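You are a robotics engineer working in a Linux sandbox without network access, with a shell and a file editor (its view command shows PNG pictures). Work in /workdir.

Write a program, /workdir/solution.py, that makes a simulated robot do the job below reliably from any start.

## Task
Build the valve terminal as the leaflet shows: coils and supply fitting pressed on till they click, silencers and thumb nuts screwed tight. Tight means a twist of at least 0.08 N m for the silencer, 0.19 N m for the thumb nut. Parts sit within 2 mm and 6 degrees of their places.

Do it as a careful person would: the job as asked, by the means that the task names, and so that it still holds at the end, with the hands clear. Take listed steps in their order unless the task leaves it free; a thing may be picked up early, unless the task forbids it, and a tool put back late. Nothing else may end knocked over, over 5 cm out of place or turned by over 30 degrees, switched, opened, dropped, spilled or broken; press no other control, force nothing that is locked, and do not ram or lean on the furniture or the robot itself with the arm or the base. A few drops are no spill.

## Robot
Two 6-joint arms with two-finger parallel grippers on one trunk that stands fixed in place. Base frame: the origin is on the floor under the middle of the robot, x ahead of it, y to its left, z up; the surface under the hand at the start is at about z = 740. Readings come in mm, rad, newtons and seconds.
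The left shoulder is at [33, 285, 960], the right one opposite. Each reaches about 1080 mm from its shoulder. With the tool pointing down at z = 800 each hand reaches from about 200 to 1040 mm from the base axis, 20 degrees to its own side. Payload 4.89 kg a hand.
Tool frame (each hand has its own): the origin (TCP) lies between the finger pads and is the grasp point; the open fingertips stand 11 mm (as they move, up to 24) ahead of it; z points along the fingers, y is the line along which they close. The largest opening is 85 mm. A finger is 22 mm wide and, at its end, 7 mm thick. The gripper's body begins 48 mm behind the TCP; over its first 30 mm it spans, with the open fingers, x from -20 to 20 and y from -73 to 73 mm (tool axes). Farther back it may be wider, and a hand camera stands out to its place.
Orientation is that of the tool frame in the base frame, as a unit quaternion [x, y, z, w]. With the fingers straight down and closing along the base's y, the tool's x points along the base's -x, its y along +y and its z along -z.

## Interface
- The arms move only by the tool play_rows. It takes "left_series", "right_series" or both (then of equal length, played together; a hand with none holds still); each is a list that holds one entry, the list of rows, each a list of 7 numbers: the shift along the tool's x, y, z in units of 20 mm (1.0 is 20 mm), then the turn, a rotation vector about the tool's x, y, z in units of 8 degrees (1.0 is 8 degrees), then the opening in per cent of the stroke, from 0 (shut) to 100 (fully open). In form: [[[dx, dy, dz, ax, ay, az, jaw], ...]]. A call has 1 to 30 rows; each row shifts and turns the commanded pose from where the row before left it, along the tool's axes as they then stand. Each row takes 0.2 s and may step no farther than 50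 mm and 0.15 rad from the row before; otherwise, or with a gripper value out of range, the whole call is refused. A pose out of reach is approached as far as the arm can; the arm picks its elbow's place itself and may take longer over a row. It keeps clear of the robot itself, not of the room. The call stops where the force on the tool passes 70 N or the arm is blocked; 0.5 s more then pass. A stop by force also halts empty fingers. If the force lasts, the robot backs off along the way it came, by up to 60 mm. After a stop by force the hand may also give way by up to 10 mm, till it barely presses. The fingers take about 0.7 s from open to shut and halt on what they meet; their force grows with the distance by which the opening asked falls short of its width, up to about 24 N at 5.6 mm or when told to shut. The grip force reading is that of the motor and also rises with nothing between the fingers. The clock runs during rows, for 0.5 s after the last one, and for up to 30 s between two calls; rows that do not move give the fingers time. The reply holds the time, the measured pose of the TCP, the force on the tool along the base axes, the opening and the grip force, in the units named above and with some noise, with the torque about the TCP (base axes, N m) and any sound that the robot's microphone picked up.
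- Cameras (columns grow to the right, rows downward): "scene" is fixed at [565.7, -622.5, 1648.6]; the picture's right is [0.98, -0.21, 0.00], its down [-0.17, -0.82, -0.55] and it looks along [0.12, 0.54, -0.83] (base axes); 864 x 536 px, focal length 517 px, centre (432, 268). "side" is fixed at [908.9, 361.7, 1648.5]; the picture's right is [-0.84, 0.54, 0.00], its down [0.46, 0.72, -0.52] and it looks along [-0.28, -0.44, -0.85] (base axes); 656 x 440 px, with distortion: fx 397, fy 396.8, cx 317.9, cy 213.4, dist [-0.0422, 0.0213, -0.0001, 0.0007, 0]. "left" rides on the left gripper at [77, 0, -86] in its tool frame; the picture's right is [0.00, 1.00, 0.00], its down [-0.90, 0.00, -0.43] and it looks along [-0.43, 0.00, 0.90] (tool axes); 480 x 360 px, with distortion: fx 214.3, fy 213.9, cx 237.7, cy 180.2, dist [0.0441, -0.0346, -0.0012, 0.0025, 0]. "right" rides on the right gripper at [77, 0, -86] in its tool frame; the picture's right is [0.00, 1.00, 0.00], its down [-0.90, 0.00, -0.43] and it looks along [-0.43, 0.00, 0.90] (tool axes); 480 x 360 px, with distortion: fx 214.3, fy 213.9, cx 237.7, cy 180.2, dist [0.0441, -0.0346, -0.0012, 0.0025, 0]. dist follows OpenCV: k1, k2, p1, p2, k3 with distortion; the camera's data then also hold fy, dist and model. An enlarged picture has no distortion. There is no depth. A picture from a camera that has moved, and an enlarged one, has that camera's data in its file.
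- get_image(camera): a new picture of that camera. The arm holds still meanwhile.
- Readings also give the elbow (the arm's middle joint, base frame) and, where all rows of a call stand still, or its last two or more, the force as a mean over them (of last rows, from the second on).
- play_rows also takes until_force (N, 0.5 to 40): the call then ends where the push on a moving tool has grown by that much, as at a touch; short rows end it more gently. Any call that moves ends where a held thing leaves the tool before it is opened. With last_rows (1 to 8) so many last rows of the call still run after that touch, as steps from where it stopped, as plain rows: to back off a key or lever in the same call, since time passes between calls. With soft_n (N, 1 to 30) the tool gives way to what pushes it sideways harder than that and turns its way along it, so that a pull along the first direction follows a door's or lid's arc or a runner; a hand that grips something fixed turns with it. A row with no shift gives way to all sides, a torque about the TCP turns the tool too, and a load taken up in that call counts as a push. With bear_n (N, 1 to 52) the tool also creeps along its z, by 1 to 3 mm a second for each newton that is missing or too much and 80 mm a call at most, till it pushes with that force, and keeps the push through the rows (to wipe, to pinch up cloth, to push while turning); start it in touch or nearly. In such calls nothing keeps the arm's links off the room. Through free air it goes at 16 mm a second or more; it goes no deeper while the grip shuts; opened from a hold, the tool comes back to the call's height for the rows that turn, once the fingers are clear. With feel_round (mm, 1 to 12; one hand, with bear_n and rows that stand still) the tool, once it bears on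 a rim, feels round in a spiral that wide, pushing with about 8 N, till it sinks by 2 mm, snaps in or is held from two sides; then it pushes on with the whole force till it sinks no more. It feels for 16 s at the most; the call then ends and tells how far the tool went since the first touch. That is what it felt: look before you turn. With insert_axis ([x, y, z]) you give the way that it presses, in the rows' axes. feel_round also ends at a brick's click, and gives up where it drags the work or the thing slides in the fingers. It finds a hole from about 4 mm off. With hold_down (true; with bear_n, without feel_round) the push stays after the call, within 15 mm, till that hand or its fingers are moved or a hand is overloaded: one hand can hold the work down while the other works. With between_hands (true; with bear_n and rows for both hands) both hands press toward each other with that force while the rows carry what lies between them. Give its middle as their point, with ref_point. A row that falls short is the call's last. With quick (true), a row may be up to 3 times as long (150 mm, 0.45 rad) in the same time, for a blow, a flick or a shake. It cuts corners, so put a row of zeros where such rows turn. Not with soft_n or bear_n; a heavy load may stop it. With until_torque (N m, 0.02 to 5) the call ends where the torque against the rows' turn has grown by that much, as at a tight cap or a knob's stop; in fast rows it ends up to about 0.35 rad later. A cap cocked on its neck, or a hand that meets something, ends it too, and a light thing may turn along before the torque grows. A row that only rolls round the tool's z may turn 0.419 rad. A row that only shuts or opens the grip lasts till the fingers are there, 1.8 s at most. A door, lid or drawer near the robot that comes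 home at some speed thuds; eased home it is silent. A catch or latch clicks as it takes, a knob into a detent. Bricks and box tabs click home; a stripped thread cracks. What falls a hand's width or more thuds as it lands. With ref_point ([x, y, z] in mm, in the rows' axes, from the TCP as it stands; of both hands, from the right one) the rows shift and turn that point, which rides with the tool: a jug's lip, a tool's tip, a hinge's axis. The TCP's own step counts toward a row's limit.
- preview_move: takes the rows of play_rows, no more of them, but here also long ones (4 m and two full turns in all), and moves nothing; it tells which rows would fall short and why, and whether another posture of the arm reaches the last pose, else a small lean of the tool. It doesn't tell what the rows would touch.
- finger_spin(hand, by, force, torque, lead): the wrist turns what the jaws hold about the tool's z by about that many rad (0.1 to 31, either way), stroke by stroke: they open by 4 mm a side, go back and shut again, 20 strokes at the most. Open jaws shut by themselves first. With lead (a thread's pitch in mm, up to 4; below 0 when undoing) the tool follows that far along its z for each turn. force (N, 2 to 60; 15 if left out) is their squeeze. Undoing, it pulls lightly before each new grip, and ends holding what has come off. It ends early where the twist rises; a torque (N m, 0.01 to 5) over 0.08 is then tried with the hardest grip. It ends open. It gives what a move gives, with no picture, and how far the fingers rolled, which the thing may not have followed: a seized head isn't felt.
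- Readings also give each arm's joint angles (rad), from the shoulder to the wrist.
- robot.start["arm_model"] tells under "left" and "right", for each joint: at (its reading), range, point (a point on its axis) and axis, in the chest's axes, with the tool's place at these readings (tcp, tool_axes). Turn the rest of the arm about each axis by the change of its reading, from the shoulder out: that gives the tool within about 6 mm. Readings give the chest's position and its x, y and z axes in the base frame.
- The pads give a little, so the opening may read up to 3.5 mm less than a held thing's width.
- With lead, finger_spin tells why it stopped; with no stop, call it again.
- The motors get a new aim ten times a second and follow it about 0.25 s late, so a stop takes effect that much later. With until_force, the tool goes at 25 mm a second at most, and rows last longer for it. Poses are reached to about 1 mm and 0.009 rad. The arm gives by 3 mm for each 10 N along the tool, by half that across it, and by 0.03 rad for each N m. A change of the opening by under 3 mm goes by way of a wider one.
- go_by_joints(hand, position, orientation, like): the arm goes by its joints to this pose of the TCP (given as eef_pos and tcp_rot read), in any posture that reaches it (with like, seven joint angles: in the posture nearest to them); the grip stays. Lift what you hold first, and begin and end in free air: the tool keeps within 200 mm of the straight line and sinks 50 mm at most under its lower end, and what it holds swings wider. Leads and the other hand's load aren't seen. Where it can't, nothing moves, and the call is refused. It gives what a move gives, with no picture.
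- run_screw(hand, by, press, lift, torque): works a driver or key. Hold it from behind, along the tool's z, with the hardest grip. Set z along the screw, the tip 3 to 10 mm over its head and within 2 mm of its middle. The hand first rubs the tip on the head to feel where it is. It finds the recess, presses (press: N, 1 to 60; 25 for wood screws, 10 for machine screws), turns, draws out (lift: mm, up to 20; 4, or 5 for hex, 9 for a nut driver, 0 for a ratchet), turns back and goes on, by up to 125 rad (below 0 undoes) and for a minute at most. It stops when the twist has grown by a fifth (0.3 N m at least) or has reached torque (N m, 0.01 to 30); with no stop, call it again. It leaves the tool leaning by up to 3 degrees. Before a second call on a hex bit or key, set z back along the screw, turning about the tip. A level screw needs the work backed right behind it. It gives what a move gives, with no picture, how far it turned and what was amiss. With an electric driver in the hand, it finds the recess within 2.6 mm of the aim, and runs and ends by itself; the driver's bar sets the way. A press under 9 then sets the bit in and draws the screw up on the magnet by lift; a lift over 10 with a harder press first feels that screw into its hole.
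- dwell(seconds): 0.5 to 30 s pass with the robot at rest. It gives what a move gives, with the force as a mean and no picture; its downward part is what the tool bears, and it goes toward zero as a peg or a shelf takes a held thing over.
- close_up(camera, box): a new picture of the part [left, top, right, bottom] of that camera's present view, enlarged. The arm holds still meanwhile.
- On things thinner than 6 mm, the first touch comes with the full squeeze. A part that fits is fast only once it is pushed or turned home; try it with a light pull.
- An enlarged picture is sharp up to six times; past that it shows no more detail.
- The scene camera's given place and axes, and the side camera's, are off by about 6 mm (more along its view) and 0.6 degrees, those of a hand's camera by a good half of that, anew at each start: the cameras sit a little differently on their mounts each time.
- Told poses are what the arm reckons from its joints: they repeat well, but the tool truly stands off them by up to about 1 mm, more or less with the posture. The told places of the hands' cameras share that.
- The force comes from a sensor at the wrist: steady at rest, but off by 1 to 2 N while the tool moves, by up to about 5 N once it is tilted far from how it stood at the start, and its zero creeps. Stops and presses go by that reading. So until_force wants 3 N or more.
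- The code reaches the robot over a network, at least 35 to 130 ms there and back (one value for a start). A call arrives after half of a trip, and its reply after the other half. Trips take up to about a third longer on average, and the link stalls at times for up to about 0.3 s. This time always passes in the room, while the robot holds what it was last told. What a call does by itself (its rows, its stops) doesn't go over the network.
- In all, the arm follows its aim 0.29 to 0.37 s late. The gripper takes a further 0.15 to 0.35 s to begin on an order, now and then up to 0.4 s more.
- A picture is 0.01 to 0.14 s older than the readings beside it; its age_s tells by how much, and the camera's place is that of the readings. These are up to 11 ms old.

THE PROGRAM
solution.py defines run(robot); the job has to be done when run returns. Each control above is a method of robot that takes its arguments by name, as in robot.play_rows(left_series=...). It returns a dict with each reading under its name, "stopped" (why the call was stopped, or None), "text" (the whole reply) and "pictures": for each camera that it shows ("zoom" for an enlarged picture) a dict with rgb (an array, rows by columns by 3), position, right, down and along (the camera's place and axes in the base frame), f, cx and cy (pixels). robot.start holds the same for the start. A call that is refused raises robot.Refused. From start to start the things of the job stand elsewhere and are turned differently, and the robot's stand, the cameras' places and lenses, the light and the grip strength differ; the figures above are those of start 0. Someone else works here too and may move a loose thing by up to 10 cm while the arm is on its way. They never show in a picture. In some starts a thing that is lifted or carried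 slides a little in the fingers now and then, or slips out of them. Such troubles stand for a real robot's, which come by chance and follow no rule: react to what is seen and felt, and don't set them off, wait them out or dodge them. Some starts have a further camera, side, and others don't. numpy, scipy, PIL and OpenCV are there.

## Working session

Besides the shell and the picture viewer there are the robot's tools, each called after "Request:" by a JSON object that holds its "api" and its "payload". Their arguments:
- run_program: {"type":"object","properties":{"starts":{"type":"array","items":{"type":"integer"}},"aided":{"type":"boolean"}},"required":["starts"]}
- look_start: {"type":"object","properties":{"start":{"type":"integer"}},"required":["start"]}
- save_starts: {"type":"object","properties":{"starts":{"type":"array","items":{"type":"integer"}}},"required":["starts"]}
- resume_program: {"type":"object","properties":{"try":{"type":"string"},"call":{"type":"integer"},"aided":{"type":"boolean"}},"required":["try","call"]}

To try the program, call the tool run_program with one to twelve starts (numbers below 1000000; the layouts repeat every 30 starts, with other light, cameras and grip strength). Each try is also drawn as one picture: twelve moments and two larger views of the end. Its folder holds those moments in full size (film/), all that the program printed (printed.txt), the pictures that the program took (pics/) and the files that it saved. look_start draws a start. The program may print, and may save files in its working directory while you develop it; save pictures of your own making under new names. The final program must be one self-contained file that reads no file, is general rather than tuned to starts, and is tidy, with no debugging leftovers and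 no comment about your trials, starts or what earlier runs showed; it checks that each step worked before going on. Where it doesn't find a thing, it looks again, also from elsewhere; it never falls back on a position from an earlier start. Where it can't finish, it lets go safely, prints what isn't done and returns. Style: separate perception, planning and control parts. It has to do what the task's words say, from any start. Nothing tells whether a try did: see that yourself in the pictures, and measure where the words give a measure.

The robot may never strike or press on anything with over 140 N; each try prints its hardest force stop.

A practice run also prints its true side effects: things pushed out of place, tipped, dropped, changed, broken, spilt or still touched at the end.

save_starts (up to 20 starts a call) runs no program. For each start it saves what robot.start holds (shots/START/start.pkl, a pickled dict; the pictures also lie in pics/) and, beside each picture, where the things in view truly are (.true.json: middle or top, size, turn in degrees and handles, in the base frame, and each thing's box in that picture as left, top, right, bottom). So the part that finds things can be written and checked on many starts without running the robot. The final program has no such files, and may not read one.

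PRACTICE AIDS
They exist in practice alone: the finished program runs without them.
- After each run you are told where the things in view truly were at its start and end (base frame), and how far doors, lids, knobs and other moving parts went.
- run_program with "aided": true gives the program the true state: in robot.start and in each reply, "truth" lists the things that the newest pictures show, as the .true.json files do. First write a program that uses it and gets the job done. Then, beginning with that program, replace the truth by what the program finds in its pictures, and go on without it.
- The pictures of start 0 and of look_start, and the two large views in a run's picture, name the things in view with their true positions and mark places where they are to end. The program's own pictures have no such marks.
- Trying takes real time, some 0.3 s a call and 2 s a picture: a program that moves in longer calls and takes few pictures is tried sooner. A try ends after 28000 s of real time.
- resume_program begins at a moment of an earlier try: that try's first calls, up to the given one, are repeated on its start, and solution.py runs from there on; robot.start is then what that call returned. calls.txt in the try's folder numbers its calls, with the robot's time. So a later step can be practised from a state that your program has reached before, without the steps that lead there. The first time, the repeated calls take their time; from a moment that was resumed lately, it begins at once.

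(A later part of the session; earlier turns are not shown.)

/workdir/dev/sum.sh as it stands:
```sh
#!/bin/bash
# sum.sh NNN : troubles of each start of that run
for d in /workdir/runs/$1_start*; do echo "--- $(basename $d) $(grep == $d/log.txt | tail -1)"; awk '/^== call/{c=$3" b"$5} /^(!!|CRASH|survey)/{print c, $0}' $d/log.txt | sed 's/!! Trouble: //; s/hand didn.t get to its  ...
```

Request:
{"api": "run_program", "payload": {"starts": [3,5,13,15,16,17,20,21,22,24,25,28], "aided": true}}

```text
start 3: the program ran to its end; ended at 1354 s after 448 calls; force stops 0; side effects: none; picture: runs/020_start3/film.png
truly, at the start (base frame, mm): seal plate middle [731.0, 199.0, 742.0], turned -68.0 degrees; blue valve middle [782.0, 106.0, 760.0], turned 89.0 degrees; seal plate middle [598.0, 224.0, 742.0], turned -93.0 degrees; red valve middle [880.0, 301.0, 760.0], turned -124.0 degrees; seal plate middle [601.0, 158.0, 744.0], turned -96.0 degrees; gold valve middle [884.0, -26.0, 760.0], turned -45.0 degrees; seal plate middle [761.0, 148.0, 742.0], turned -89.0 degrees; blue valve middle [875.0, 202.0, 760.0], turned -137.0 degrees; clamp bar middle [636.0, -103.0, 754.0], turned -88.0 degrees; solenoid coil middle [899.0, -266.0, 754.0], turned 8.0 degrees; solenoid coil middle [891.0, -134.0, 754.0], turned -51.0 degrees; solenoid coil middle [844.0, -370.0, 754.0], turned 77.0 degrees; solenoid coil middle [837.0, -425.0, 754.0], turned 99.0 degrees; silencer middle [871.0, -194.0, 761.0], turned -116.0 degrees; thumb nut middle [739.0, -379.0, 747.0], turned 3.0 degrees; silencer middle [850.0, -283.0, 761.0], turned 148.0 degrees
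truly, at the end (base frame, mm): seal plate middle [772.0, -49.0, 766.0], turned -90.0 degrees; blue valve middle [786.0, -162.0, 789.0], turned -90.0 degrees; seal plate middle [772.0, -124.0, 766.0], turned -89.0 degrees; red valve middle [787.0, -86.0, 789.0], turned -90.0 degrees; seal plate middle [772.0, -162.0, 766.0], turned -90.0 degrees; gold valve middle [786.0, -124.0, 789.0], turned -89.0 degrees; seal plate middle [772.0, -86.0, 766.0], turned -90.0 degrees; blue valve middle [787.0, -48.0, 789.0], turned -90.0 degrees; clamp bar middle [770.0, -105.0, 802.0], turned -90.0 degrees; solenoid coil middle [818.0, -162.0, 797.0], turned -90.0 degrees; solenoid coil middle [819.0, -48.0, 797.0], turned -90.0 degrees; solenoid coil middle [819.0, -86.0, 797.0], turned -90.0 degrees; solenoid coil middle [818.0, -123.0, 797.0], turned -89.0 degrees; silencer middle [800.0, 32.0, 785.0], turned -155.0 degrees; thumb nut middle [770.0, -5.0, 812.0], turned -83.0 degrees; silencer middle [800.0, -242.0, 785.0], turned 129.0 degrees

start 5: the program ran to its end; ended at 1422 s after 472 calls; force stops 0; side effects: none; picture: runs/020_start5/film.png
truly, at the start (base frame, mm): seal plate middle [729.0, 339.0, 742.0], turned -90.0 degrees; blue valve middle [664.0, 423.0, 760.0], turned 31.0 degrees; seal plate middle [580.0, 330.0, 753.0], turned -89.0 degrees; red valve middle [809.0, 262.0, 760.0], turned 83.0 degrees; seal plate middle [676.0, 222.0, 742.0], turned -68.0 degrees; gold valve middle [816.0, 168.0, 760.0], turned -4.0 degrees; seal plate middle [596.0, 207.0, 753.0], turned -101.0 degrees; blue valve middle [649.0, 117.0, 760.0], turned -28.0 degrees; clamp bar middle [574.0, 11.0, 754.0], turned -90.0 degrees; solenoid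 coil middle [661.0, -262.0, 754.0], turned -109.0 degrees; solenoid coil middle [764.0, -294.0, 754.0], turned -79.0 degrees; solenoid coil middle [845.0, 57.0, 754.0], turned -92.0 degrees; solenoid coil middle [852.0, -132.0, 754.0], turned -24.0 degrees; silencer middle [655.0, -179.0, 761.0], turned 3.0 degrees; thumb nut middle [818.0, -51.0, 747.0], turned -103.0 degrees; silencer middle [860.0, -265.0, 761.0], turned 152.0 degrees
truly, at the end (base frame, mm): seal plate middle [722.0, -24.0, 766.0], turned -90.0 degrees; blue valve middle [736.0, -62.0, 789.0], turned -90.0 degrees; seal plate middle [722.0, -62.0, 766.0], turned 90.0 degrees; red valve middle [737.0, 14.0, 789.0], turned -90.0 degrees; seal plate middle [722.0, 14.0, 766.0], turned -90.0 degrees; gold valve middle [736.0, -24.0, 789.0], turned -90.0 degrees; seal plate middle [722.0, 52.0, 766.0], turned -90.0 degrees; blue valve middle [736.0, 52.0, 789.0], turned -89.0 degrees; clamp bar middle [719.0, -6.0, 802.0], turned 90.0 degrees; solenoid coil middle [769.0, 14.0, 797.0], turned -90.0 degrees; solenoid coil middle [768.0, 53.0, 797.0], turned -89.0 degrees; solenoid coil middle [768.0, -62.0, 797.0], turned -90.0 degrees; solenoid coil middle [768.0, -24.0, 797.0], turned -90.0 degrees; silencer middle [750.0, 132.0, 785.0], turned 15.0 degrees; thumb nut middle [720.0, 95.0, 812.0], turned -104.0 degrees; silencer middle [750.0, -142.0, 785.0], turned 160.0 degrees

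start 13: the program ran to its end; ended at 1448 s after 478 calls; force stops 0; side effects: none; picture: runs/020_start13/film.png
truly, at the start (base frame, mm): seal plate middle [726.0, 287.0, 742.0], turned -104.0 degrees; blue valve middle [876.0, -42.0, 760.0], turned -135.0 degrees; seal plate middle [645.0, 323.0, 753.0], turned -100.0 degrees; red valve middle [744.0, 377.0, 760.0], turned -103.0 degrees; seal plate middle [695.0, 241.0, 744.0], turned -96.0 degrees; gold valve middle [831.0, 234.0, 760.0], turned -29.0 degrees; seal plate middle [627.0, 141.0, 742.0], turned -99.0 degrees; blue valve middle [702.0, 108.0, 760.0], turned 4.0 degrees; clamp bar middle [605.0, -17.0, 743.0], turned -91.0 degrees; solenoid coil middle [994.0, -269.0, 754.0], turned 45.0 degrees; solenoid coil middle [889.0, -289.0, 754.0], turned 5.0 degrees; solenoid coil middle [751.0, -247.0, 754.0], turned -114.0 degrees; solenoid coil middle [696.0, -80.0, 754.0], turned -120.0 degrees; silencer middle [805.0, -275.0, 761.0], turned -107.0 degrees; thumb nut middle [592.0, -240.0, 747.0], turned -103.0 degrees; silencer middle [670.0, 7.0, 761.0], turned -179.0 degrees
truly, at the end (base frame, mm): seal plate middle [772.0, -24.0, 766.0], turned -90.0 degrees; blue valve middle [786.0, 52.0, 789.0], turned -89.0 degrees; seal plate middle [772.0, 52.0, 766.0], turned 90.0 degrees; red valve middle [786.0, 14.0, 789.0], turned -90.0 degrees; seal plate middle [772.0, -62.0, 766.0], turned -90.0 degrees; gold valve middle [786.0, -24.0, 789.0], turned -90.0 degrees; seal plate middle [772.0, 13.0, 766.0], turned -90.0 degrees; blue valve middle [786.0, -62.0, 789.0], turned -90.0 degrees; clamp bar middle [770.0, -5.0, 802.0], turned -90.0 degrees; solenoid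 coil middle [818.0, -62.0, 797.0], turned -90.0 degrees; solenoid coil middle [818.0, -24.0, 797.0], turned -90.0 degrees; solenoid coil middle [818.0, 14.0, 797.0], turned -90.0 degrees; solenoid coil middle [818.0, 52.0, 797.0], turned -89.0 degrees; silencer middle [800.0, -142.0, 785.0], turned -96.0 degrees; thumb nut middle [770.0, -105.0, 812.0], turned -121.0 degrees; silencer middle [800.0, 132.0, 785.0], turned 180.0 degrees

start 15: the program ran to its end; ended at 1609 s after 469 calls; force stops 0; side effects: none; picture: runs/020_start15/film.png
truly, at the start (base frame, mm): seal plate middle [750.0, 284.0, 742.0], turned -96.0 degrees; blue valve middle [809.0, 116.0, 760.0], turned 58.0 degrees; seal plate middle [668.0, 225.0, 752.0], turned -93.0 degrees; red valve middle [620.0, 41.0, 760.0], turned -97.0 degrees; seal plate middle [654.0, 179.0, 753.0], turned -87.0 degrees; gold valve middle [951.0, 230.0, 760.0], turned -71.0 degrees; seal plate middle [624.0, 121.0, 751.0], turned -84.0 degrees; blue valve middle [783.0, 202.0, 760.0], turned -81.0 degrees; clamp bar middle [600.0, -103.0, 743.0], turned -86.0 degrees; solenoid coil middle [875.0, -65.0, 754.0], turned 173.0 degrees; solenoid coil middle [880.0, -375.0, 754.0], turned -7.0 degrees; solenoid coil middle [697.0, -203.0, 754.0], turned 143.0 degrees; solenoid coil middle [905.0, -456.0, 754.0], turned -100.0 degrees; silencer middle [905.0, -111.0, 761.0], turned -132.0 degrees; thumb nut middle [671.0, -68.0, 747.0], turned 27.0 degrees; silencer middle [883.0, -151.0, 761.0], turned -44.0 degrees
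truly, at the end (base frame, mm): seal plate middle [772.0, -86.0, 766.0], turned -90.0 degrees; blue valve middle [787.0, -162.0, 789.0], turned -90.0 degrees; seal plate middle [772.0, -162.0, 766.0], turned -90.0 degrees; red valve middle [787.0, -86.0, 789.0], turned -90.0 degrees; seal plate middle [772.0, -48.0, 766.0], turned -90.0 degrees; gold valve middle [786.0, -124.0, 789.0], turned -89.0 degrees; seal plate middle [772.0, -124.0, 766.0], turned -90.0 degrees; blue valve middle [787.0, -48.0, 789.0], turned -90.0 degrees; clamp bar middle [770.0, -105.0, 802.0], turned -90.0 degrees; solenoid coil middle [819.0, -162.0, 797.0], turned -90.0 degrees; solenoid coil middle [818.0, -123.0, 797.0], turned -90.0 degrees; solenoid coil middle [819.0, -86.0, 797.0], turned -90.0 degrees; solenoid coil middle [819.0, -48.0, 797.0], turned -90.0 degrees; silencer middle [800.0, -242.0, 785.0], turned 176.0 degrees; thumb nut middle [770.0, -5.0, 812.0], turned -74.0 degrees; silencer middle [800.0, 32.0, 785.0], turned -34.0 degrees

start 16: the program ran to its end; ended at 1428 s after 480 calls; force stops 0; side effects: none; picture: runs/020_start16/film.png
truly, at the start (base frame, mm): seal plate middle [648.0, 395.0, 753.0], turned -90.0 degrees; blue valve middle [641.0, 467.0, 760.0], turned 27.0 degrees; seal plate middle [644.0, 344.0, 753.0], turned -96.0 degrees; red valve middle [775.0, 411.0, 760.0], turned -128.0 degrees; seal plate middle [649.0, 287.0, 753.0], turned -91.0 degrees; gold valve middle [848.0, 228.0, 760.0], turned -103.0 degrees; seal plate middle [737.0, 252.0, 742.0], turned -118.0 degrees; blue valve middle [690.0, 150.0, 760.0], turned 16.0 degrees; clamp bar middle [591.0, 63.0, 743.0], turned -84.0 degrees; solenoid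 coil middle [882.0, -147.0, 754.0], turned -170.0 degrees; solenoid coil middle [885.0, -223.0, 754.0], turned -13.0 degrees; solenoid coil middle [593.0, -297.0, 754.0], turned 153.0 degrees; solenoid coil middle [608.0, -121.0, 754.0], turned 112.0 degrees; silencer middle [698.0, -103.0, 761.0], turned -123.0 degrees; thumb nut middle [826.0, -184.0, 747.0], turned -148.0 degrees; silencer middle [889.0, 22.0, 761.0], turned -31.0 degrees
truly, at the end (base frame, mm): seal plate middle [772.0, 26.0, 766.0], turned -90.0 degrees; blue valve middle [787.0, -12.0, 789.0], turned -90.0 degrees; seal plate middle [772.0, 64.0, 766.0], turned -90.0 degrees; red valve middle [787.0, 64.0, 789.0], turned -89.0 degrees; seal plate middle [772.0, 102.0, 766.0], turned -90.0 degrees; gold valve middle [786.0, 26.0, 789.0], turned -89.0 degrees; seal plate middle [772.0, -12.0, 766.0], turned -90.0 degrees; blue valve middle [787.0, 102.0, 789.0], turned -89.0 degrees; clamp bar middle [770.0, 45.0, 802.0], turned -90.0 degrees; solenoid coil middle [818.0, 27.0, 797.0], turned -90.0 degrees; solenoid coil middle [819.0, -12.0, 797.0], turned -90.0 degrees; solenoid coil middle [819.0, 65.0, 797.0], turned -89.0 degrees; solenoid coil middle [819.0, 103.0, 797.0], turned -89.0 degrees; silencer middle [800.0, 182.0, 785.0], turned -108.0 degrees; thumb nut middle [770.0, -55.0, 812.0], turned -155.0 degrees; silencer middle [800.0, -92.0, 785.0], turned -38.0 degrees

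start 17: the program ran to its end; ended at 1392 s after 459 calls; force stops 0; side effects: none; picture: runs/020_start17/film.png
truly, at the start (base frame, mm): seal plate middle [640.0, 440.0, 753.0], turned -92.0 degrees; blue valve middle [766.0, 449.0, 760.0], turned -152.0 degrees; seal plate middle [656.0, 402.0, 753.0], turned -93.0 degrees; red valve middle [867.0, 308.0, 760.0], turned 76.0 degrees; seal plate middle [752.0, 340.0, 742.0], turned -67.0 degrees; gold valve middle [896.0, 200.0, 760.0], turned 11.0 degrees; seal plate middle [606.0, 255.0, 742.0], turned -77.0 degrees; blue valve middle [1002.0, 480.0, 760.0], turned -112.0 degrees; clamp bar middle [658.0, 110.0, 754.0], turned -95.0 degrees; solenoid coil middle [912.0, -235.0, 754.0], turned 4.0 degrees; solenoid coil middle [696.0, -197.0, 754.0], turned -56.0 degrees; solenoid coil middle [884.0, -160.0, 754.0], turned 120.0 degrees; solenoid coil middle [698.0, -93.0, 754.0], turned -101.0 degrees; silencer middle [848.0, -117.0, 761.0], turned 167.0 degrees; thumb nut middle [877.0, 67.0, 747.0], turned -29.0 degrees; silencer middle [680.0, -50.0, 761.0], turned -11.0 degrees
truly, at the end (base frame, mm): seal plate middle [772.0, 152.0, 766.0], turned 90.0 degrees; blue valve middle [787.0, 152.0, 789.0], turned -90.0 degrees; seal plate middle [772.0, 76.0, 766.0], turned -90.0 degrees; red valve middle [786.0, 114.0, 789.0], turned -90.0 degrees; seal plate middle [772.0, 114.0, 766.0], turned -90.0 degrees; gold valve middle [786.0, 76.0, 789.0], turned -90.0 degrees; seal plate middle [772.0, 38.0, 766.0], turned 90.0 degrees; blue valve middle [786.0, 37.0, 789.0], turned -90.0 degrees; clamp bar middle [769.0, 96.0, 802.0], turned -90.0 degrees; solenoid coil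 middle [818.0, 37.0, 797.0], turned -90.0 degrees; solenoid coil middle [818.0, 114.0, 797.0], turned -90.0 degrees; solenoid coil middle [818.0, 76.0, 797.0], turned -90.0 degrees; solenoid coil middle [819.0, 152.0, 797.0], turned -90.0 degrees; silencer middle [800.0, -42.0, 785.0], turned -179.0 degrees; thumb nut middle [770.0, -5.0, 812.0], turned -54.0 degrees; silencer middle [800.0, 232.0, 785.0], turned 18.0 degrees

start 20: the program ran to its end; ended at 59 s after 39 calls; force stops 0; side effects: none; picture: runs/020_start20/film.png
truly, at the start (base frame, mm): seal plate middle [598.0, 345.0, 753.0], turned -90.0 degrees; blue valve middle [829.0, 89.0, 760.0], turned 161.0 degrees; seal plate middle [598.0, 295.0, 753.0], turned -90.0 degrees; red valve middle [521.0, 286.0, 760.0], turned 178.0 degrees; seal plate middle [598.0, 245.0, 753.0], turned -90.0 degrees; gold valve middle [559.0, 421.0, 760.0], turned 67.0 degrees; seal plate middle [598.0, 195.0, 753.0], turned -90.0 degrees; blue valve middle [760.0, 353.0, 760.0], turned 4.0 degrees; clamp bar middle [583.0, -5.0, 754.0], turned -90.0 degrees; solenoid coil middle [665.0, -268.0, 754.0], turned -63.0 degrees; solenoid coil middle [650.0, -94.0, 754.0], turned -3.0 degrees; solenoid coil middle [851.0, -8.0, 754.0], turned 40.0 degrees; solenoid coil middle [533.0, -273.0, 754.0], turned -145.0 degrees; silencer middle [832.0, -178.0, 761.0], turned 169.0 degrees; thumb nut middle [705.0, -359.0, 747.0], turned 134.0 degrees; silencer middle [864.0, -313.0, 761.0], turned 106.0 degrees
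truly, at the end (base frame, mm): seal plate middle [598.0, 345.0, 753.0], turned -90.0 degrees; blue valve middle [829.0, 89.0, 760.0], turned 161.0 degrees; seal plate middle [598.0, 295.0, 753.0], turned -90.0 degrees; red valve middle [521.0, 286.0, 760.0], turned 178.0 degrees; seal plate middle [598.0, 245.0, 753.0], turned -90.0 degrees; gold valve middle [559.0, 421.0, 760.0], turned 67.0 degrees; seal plate middle [598.0, 195.0, 753.0], turned -90.0 degrees; blue valve middle [760.0, 353.0, 760.0], turned 4.0 degrees; clamp bar middle [583.0, -5.0, 754.0], turned -90.0 degrees; solenoid coil middle [665.0, -268.0, 754.0], turned -63.0 degrees; solenoid coil middle [650.0, -94.0, 754.0], turned -3.0 degrees; solenoid coil middle [851.0, -8.0, 754.0], turned 40.0 degrees; solenoid coil middle [533.0, -273.0, 754.0], turned -145.0 degrees; silencer middle [832.0, -178.0, 761.0], turned 169.0 degrees; thumb nut middle [705.0, -359.0, 747.0], turned 134.0 degrees; silencer middle [864.0, -313.0, 761.0], turned 106.0 degrees

start 21: the program ran to its end; ended at 1621 s after 555 calls; force stops 0; side effects: none; picture: runs/020_start21/film.png
truly, at the start (base frame, mm): seal plate middle [596.0, 370.0, 744.0], turned -98.0 degrees; blue valve middle [752.0, -55.0, 760.0], turned 179.0 degrees; seal plate middle [672.0, 219.0, 742.0], turned -87.0 degrees; red valve middle [694.0, 342.0, 760.0], turned 163.0 degrees; seal plate middle [543.0, 283.0, 753.0], turned -91.0 degrees; gold valve middle [787.0, 85.0, 760.0], turned -33.0 degrees; seal plate middle [599.0, 150.0, 742.0], turned -56.0 degrees; blue valve middle [769.0, 242.0, 760.0], turned -26.0 degrees; clamp bar middle [525.0, -21.0, 754.0], turned -81.0 degrees; solenoid coil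 middle [751.0, -346.0, 754.0], turned 82.0 degrees; solenoid coil middle [611.0, -237.0, 754.0], turned 113.0 degrees; solenoid coil middle [591.0, -101.0, 754.0], turned -152.0 degrees; solenoid coil middle [917.0, -270.0, 754.0], turned -72.0 degrees; silencer middle [669.0, -209.0, 761.0], turned 19.0 degrees; thumb nut middle [689.0, -282.0, 747.0], turned 119.0 degrees; silencer middle [749.0, -249.0, 761.0], turned 112.0 degrees
truly, at the end (base frame, mm): seal plate middle [672.0, -63.0, 766.0], turned 90.0 degrees; blue valve middle [686.0, 52.0, 789.0], turned -89.0 degrees; seal plate middle [672.0, 14.0, 766.0], turned -90.0 degrees; red valve middle [686.0, 14.0, 789.0], turned -89.0 degrees; seal plate middle [672.0, -24.0, 766.0], turned -90.0 degrees; gold valve middle [687.0, -24.0, 789.0], turned -90.0 degrees; seal plate middle [672.0, 52.0, 766.0], turned -90.0 degrees; blue valve middle [686.0, -62.0, 789.0], turned -90.0 degrees; clamp bar middle [670.0, -4.0, 802.0], turned -90.0 degrees; solenoid coil middle [719.0, -24.0, 797.0], turned -90.0 degrees; solenoid coil middle [718.0, -62.0, 797.0], turned -90.0 degrees; solenoid coil middle [718.0, 53.0, 797.0], turned -89.0 degrees; solenoid coil middle [718.0, 14.0, 797.0], turned -89.0 degrees; silencer middle [700.0, 132.0, 785.0], turned -15.0 degrees; thumb nut middle [670.0, 95.0, 812.0], turned 33.0 degrees; silencer middle [700.0, -142.0, 785.0], turned -141.0 degrees

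start 22: the program ran to its end; ended at 1408 s after 460 calls; force stops 0; side effects: none; picture: runs/020_start22/film.png
truly, at the start (base frame, mm): seal plate middle [621.0, 302.0, 752.0], turned -95.0 degrees; blue valve middle [702.0, 190.0, 760.0], turned 35.0 degrees; seal plate middle [578.0, 263.0, 752.0], turned -90.0 degrees; red valve middle [761.0, 341.0, 760.0], turned -178.0 degrees; seal plate middle [637.0, 96.0, 742.0], turned -66.0 degrees; gold valve middle [532.0, 41.0, 760.0], turned -164.0 degrees; seal plate middle [599.0, 172.0, 753.0], turned -94.0 degrees; blue valve middle [786.0, 210.0, 760.0], turned 168.0 degrees; clamp bar middle [643.0, -97.0, 743.0], turned -93.0 degrees; solenoid coil middle [687.0, -399.0, 754.0], turned -13.0 degrees; solenoid coil middle [869.0, -41.0, 754.0], turned 149.0 degrees; solenoid coil middle [675.0, -308.0, 754.0], turned -71.0 degrees; solenoid coil middle [772.0, -327.0, 754.0], turned -20.0 degrees; silencer middle [667.0, -236.0, 761.0], turned 70.0 degrees; thumb nut middle [839.0, -285.0, 747.0], turned -95.0 degrees; silencer middle [828.0, -198.0, 761.0], turned -165.0 degrees
truly, at the end (base frame, mm): seal plate middle [722.0, -74.0, 766.0], turned -90.0 degrees; blue valve middle [736.0, 2.0, 789.0], turned -90.0 degrees; seal plate middle [722.0, -112.0, 766.0], turned 90.0 degrees; red valve middle [736.0, -36.0, 789.0], turned -89.0 degrees; seal plate middle [722.0, -36.0, 766.0], turned -89.0 degrees; gold valve middle [736.0, -74.0, 789.0], turned -89.0 degrees; seal plate middle [722.0, 2.0, 766.0], turned -90.0 degrees; blue valve middle [736.0, -112.0, 789.0], turned -90.0 degrees; clamp bar middle [720.0, -55.0, 802.0], turned -90.0 degrees; solenoid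 coil middle [768.0, -74.0, 797.0], turned -89.0 degrees; solenoid coil middle [768.0, -112.0, 797.0], turned -90.0 degrees; solenoid coil middle [768.0, 2.0, 797.0], turned -90.0 degrees; solenoid coil middle [768.0, -36.0, 797.0], turned -89.0 degrees; silencer middle [750.0, 82.0, 785.0], turned 28.0 degrees; thumb nut middle [720.0, 45.0, 812.0], turned -170.0 degrees; silencer middle [750.0, -192.0, 785.0], turned 173.0 degrees

start 24: the program ran to its end; ended at 1390 s after 457 calls; force stops 0; side effects: none; picture: runs/020_start24/film.png
truly, at the start (base frame, mm): seal plate middle [601.0, 299.0, 753.0], turned -92.0 degrees; blue valve middle [570.0, 370.0, 760.0], turned -54.0 degrees; seal plate middle [601.0, 240.0, 753.0], turned -90.0 degrees; red valve middle [828.0, 330.0, 760.0], turned 36.0 degrees; seal plate middle [694.0, 130.0, 742.0], turned -59.0 degrees; gold valve middle [743.0, 191.0, 760.0], turned 87.0 degrees; seal plate middle [596.0, 186.0, 753.0], turned -96.0 degrees; blue valve middle [856.0, 5.0, 760.0], turned 5.0 degrees; clamp bar middle [583.0, -55.0, 754.0], turned -90.0 degrees; solenoid coil middle [635.0, -129.0, 754.0], turned 70.0 degrees; solenoid coil middle [652.0, -303.0, 754.0], turned -130.0 degrees; solenoid coil middle [660.0, 14.0, 754.0], turned -158.0 degrees; solenoid coil middle [827.0, -160.0, 754.0], turned 94.0 degrees; silencer middle [529.0, 18.0, 761.0], turned 138.0 degrees; thumb nut middle [809.0, -78.0, 747.0], turned 138.0 degrees; silencer middle [522.0, -400.0, 761.0], turned 67.0 degrees
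truly, at the end (base frame, mm): seal plate middle [722.0, -112.0, 766.0], turned -90.0 degrees; blue valve middle [737.0, 2.0, 789.0], turned -89.0 degrees; seal plate middle [722.0, -74.0, 766.0], turned -90.0 degrees; red valve middle [736.0, -36.0, 789.0], turned -89.0 degrees; seal plate middle [722.0, 1.0, 766.0], turned -90.0 degrees; gold valve middle [737.0, -74.0, 789.0], turned -90.0 degrees; seal plate middle [722.0, -36.0, 766.0], turned -90.0 degrees; blue valve middle [737.0, -112.0, 789.0], turned -90.0 degrees; clamp bar middle [720.0, -54.0, 802.0], turned -90.0 degrees; solenoid coil middle [769.0, 2.0, 797.0], turned -89.0 degrees; solenoid coil middle [768.0, -36.0, 797.0], turned -90.0 degrees; solenoid coil middle [769.0, -112.0, 797.0], turned -90.0 degrees; solenoid coil middle [769.0, -74.0, 797.0], turned -90.0 degrees; silencer middle [750.0, 82.0, 785.0], turned 103.0 degrees; thumb nut middle [720.0, -155.0, 812.0], turned 47.0 degrees; silencer middle [750.0, -192.0, 785.0], turned 57.0 degrees

start 25: the program ran to its end; ended at 1920 s after 640 calls; force stops 0; side effects: none; picture: runs/020_start25/film.png
truly, at the start (base frame, mm): seal plate middle [570.0, 345.0, 742.0], turned -90.0 degrees; blue valve middle [430.0, 372.0, 760.0], turned 11.0 degrees; seal plate middle [568.0, 294.0, 742.0], turned -100.0 degrees; red valve middle [649.0, 209.0, 760.0], turned -106.0 degrees; seal plate middle [521.0, 245.0, 752.0], turned -91.0 degrees; gold valve middle [661.0, 298.0, 760.0], turned 43.0 degrees; seal plate middle [532.0, 126.0, 742.0], turned -105.0 degrees; blue valve middle [741.0, 167.0, 760.0], turned -176.0 degrees; clamp bar middle [459.0, -20.0, 750.0], turned -108.0 degrees; solenoid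 coil middle [743.0, 13.0, 754.0], turned 58.0 degrees; solenoid coil middle [556.0, -13.0, 754.0], turned -107.0 degrees; solenoid coil middle [696.0, 113.0, 754.0], turned 93.0 degrees; solenoid coil middle [632.0, -346.0, 754.0], turned 131.0 degrees; silencer middle [667.0, -217.0, 761.0], turned -38.0 degrees; thumb nut middle [827.0, -306.0, 747.0], turned -132.0 degrees; silencer middle [531.0, -211.0, 761.0], turned 63.0 degrees
truly, at the end (base frame, mm): seal plate middle [622.0, 14.0, 766.0], turned -90.0 degrees; blue valve middle [637.0, -62.0, 789.0], turned -90.0 degrees; seal plate middle [622.0, 51.0, 766.0], turned 90.0 degrees; red valve middle [636.0, 14.0, 789.0], turned -90.0 degrees; seal plate middle [622.0, -62.0, 766.0], turned -90.0 degrees; gold valve middle [637.0, -24.0, 789.0], turned -90.0 degrees; seal plate middle [622.0, -24.0, 766.0], turned -90.0 degrees; blue valve middle [637.0, 52.0, 789.0], turned -90.0 degrees; clamp bar middle [620.0, -5.0, 802.0], turned -90.0 degrees; solenoid coil middle [668.0, 14.0, 797.0], turned -90.0 degrees; solenoid coil middle [669.0, 52.0, 797.0], turned -90.0 degrees; solenoid coil middle [669.0, -62.0, 797.0], turned -90.0 degrees; solenoid coil middle [669.0, -24.0, 797.0], turned -90.0 degrees; silencer middle [650.0, -142.0, 785.0], turned -48.0 degrees; thumb nut middle [620.0, -105.0, 812.0], turned 168.0 degrees; silencer middle [650.0, 132.0, 785.0], turned 34.0 degrees
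solution.py:1141: RuntimeWarning: invalid value encountered in arcsin
  bearing = np.arctan2(out[1], out[0]) - np.arcsin(self.offset / np.hypot(out[0], out[1]))

start 28: the program ran to its end; ended at 1609 s after 526 calls; force stops 0; side effects: none; picture: runs/020_start28/film.png
truly, at the start (base frame, mm): seal plate middle [789.0, 429.0, 742.0], turned -90.0 degrees; blue valve middle [725.0, 100.0, 760.0], turned 174.0 degrees; seal plate middle [698.0, 412.0, 753.0], turned -108.0 degrees; red valve middle [930.0, 298.0, 760.0], turned -168.0 degrees; seal plate middle [750.0, 339.0, 742.0], turned -89.0 degrees; gold valve middle [841.0, 330.0, 760.0], turned -143.0 degrees; seal plate middle [690.0, 251.0, 742.0], turned -100.0 degrees; blue valve middle [908.0, 469.0, 760.0], turned -79.0 degrees; clamp bar middle [685.0, 84.0, 754.0], turned -91.0 degrees; solenoid coil middle [750.0, -157.0, 754.0], turned 28.0 degrees; solenoid coil middle [775.0, -98.0, 754.0], turned -179.0 degrees; solenoid coil middle [729.0, -44.0, 754.0], turned 148.0 degrees; solenoid coil middle [768.0, 82.0, 754.0], turned -172.0 degrees; silencer middle [630.0, 18.0, 761.0], turned -79.0 degrees; thumb nut middle [837.0, -172.0, 747.0], turned -153.0 degrees; silencer middle [910.0, -51.0, 761.0], turned 150.0 degrees
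truly, at the end (base frame, mm): seal plate middle [822.0, 114.0, 766.0], turned -90.0 degrees; blue valve middle [836.0, 38.0, 789.0], turned -90.0 degrees; seal plate middle [822.0, 152.0, 766.0], turned 90.0 degrees; red valve middle [836.0, 114.0, 789.0], turned -90.0 degrees; seal plate middle [822.0, 38.0, 766.0], turned -90.0 degrees; gold valve middle [836.0, 76.0, 789.0], turned -90.0 degrees; seal plate middle [822.0, 76.0, 766.0], turned -90.0 degrees; blue valve middle [836.0, 152.0, 789.0], turned -89.0 degrees; clamp bar middle [819.0, 94.0, 802.0], turned -90.0 degrees; solenoid coil middle [868.0, 76.0, 797.0], turned -90.0 degrees; solenoid coil middle [868.0, 152.0, 797.0], turned -89.0 degrees; solenoid coil middle [868.0, 113.0, 797.0], turned -90.0 degrees; solenoid coil middle [868.0, 38.0, 797.0], turned -90.0 degrees; silencer middle [850.0, 232.0, 785.0], turned -77.0 degrees; thumb nut middle [820.0, 195.0, 812.0], turned 33.0 degrees; silencer middle [850.0, -42.0, 785.0], turned -72.0 degrees
```

```bash
cd /workdir; dev/sum.sh 020
```

```text
--- 020_start13 == call 477 built 18 sim 1444s real 1124s cpu 94s
258 b9 the left : the held thing left the tool)
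477 b18 !! The valve terminal is built.
--- 020_start15 == call 468 built 18 sim 1604s real 1196s cpu 78s
468 b18 !! The valve terminal is built.
--- 020_start16 == call 479 built 18 sim 1423s real 1117s cpu 91s
57 b0 the supply fitting isn't where it was
479 b18 !! The valve terminal is built.
--- 020_start17 == call 458 built 18 sim 1386s real 1085s cpu 80s
458 b18 !! The valve terminal is built.
--- 020_start20 
 !! Giving up: the leaflet couldn't be read
 !! Not done: everything.
--- 020_start21 == call 554 built 18 sim 1616s real 1165s cpu 99s
103 b2 the silencer didn't get tight
226 b6 the seal plate has slid too far in the fingers
250 b6 the fingers missed the seal plate
470 b16 the thumb nut isn't in its place
554 b18 !! The valve terminal is built.
--- 020_start22 == call 459 built 18 sim 1403s real 1098s cpu 111s
 survey 18 supply fitting[ 625. -455.  753.]t0s0.51
204 b7 the left : the held thing left the tool)
459 b18 !! The valve terminal is built.
--- 020_start24 == call 456 built 18 sim 1384s real 1076s cpu 82s
456 b18 !! The valve terminal is built.
--- 020_start25 == call 639 built 18 sim 1916s real 1521s cpu 234s
 survey 18 thumb nut[406. 388. 752.]t85s0.67
354 b14 the right : the held thing left the tool)
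442 b17 the left hand didn't get to its place (it fell short)
448 b17 the left hand didn't get to its place (it fell short)
454 b17 the left hand didn't get to its place (it fell short)
460 b17 there is no way to grasp the thumb nut
509 b17 the thumb nut isn't where it was
639 b18 !! The valve terminal is built.
--- 020_start28 == call 525 built 18 sim 1603s real 1253s cpu 137s
121 b2 the silencer didn't get tight
525 b18 !! The valve terminal is built.
--- 020_start3 == call 447 built 18 sim 1350s real 1106s cpu 88s
406 b17 the fingers missed the thumb nut
447 b18 !! The valve terminal is built.
--- 020_start5 == call 471 built 18 sim 1417s real 1130s cpu 99s
 survey 18 gold valve[816. 167. 760.]t0s0.59
370 b15 no hand can get at the clamp bar
428 b17 the right : the held thing left the tool)
471 b18 !! The valve terminal is built.
```

```bash
cd /workdir; ls; ls dev dev/src runs | head -150; wc dev/src/*
```

```text
dev
pics
runs
shots
solution.py
start0
v
dev:
base0.py
collect.py
data.py
dims.py
dims2.py
e1.py
ed.py
exp1.py
g1.py
g10.py
g11.py
g12.py
g13.py
g2.py
g3.py
g4.py
g5.py
g6.py
g7.py
g8.py
g9.py
geo.py
hooks.py
log.py
m1.py
mk.sh
mont.py
showviews.py
src
src_010
src_014
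sum.sh
sv.py
t1.py
t2.py
tfind.py
thold.py
tplan.py
truth.py
tstray.py

dev/src:
1_geometry.py
2a_body.py
2b_models.py
3a_fit.py
3b_calib.py
3c_find.py
4a_reach.py
4b_plan.py
5_control.py
6_job.py

runs:
003_start0
004_start0
005_start0
006_start0
007_start14
007_start7
008_start33
008_start40
008_start41
008_start42
008_start43
008_start47
008_start48
008_start49
008_start52
008_start53
008_start56
008_start57
009_start0
010_start0
010_start1
010_start2
010_start4
011_start0
012_start1
012_start2
012_start3
012_start4
012_start5
012_start7
013_start1
013_start4
014_start1
014_start10
014_start14
014_start19
014_start2
014_start23
014_start26
014_start7
015_start23
016_start23
017_start23
018_start23
019_start10
019_start11
019_start12
019_start18
019_start27
019_start6
019_start8
019_start9
020_start13
020_start15
020_start16
020_start17
020_start20
020_start21
020_start22
020_start24
020_start25
020_start28
020_start3
020_start5
   112    390   3203 dev/src/1_geometry.py
   154    947   8083 dev/src/2a_body.py
   169   1387   9346 dev/src/2b_models.py
   191   1213   9426 dev/src/3a_fit.py
    66    443   3685 dev/src/3b_calib.py
   425   2777  22305 dev/src/3c_find.py
    61    410   3302 dev/src/4a_reach.py
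   298   2017  16473 dev/src/4b_plan.py
   128    588   5626 dev/src/5_control.py
   621   3241  30121 dev/src/6_job.py
  2225  13413 111570 total
```

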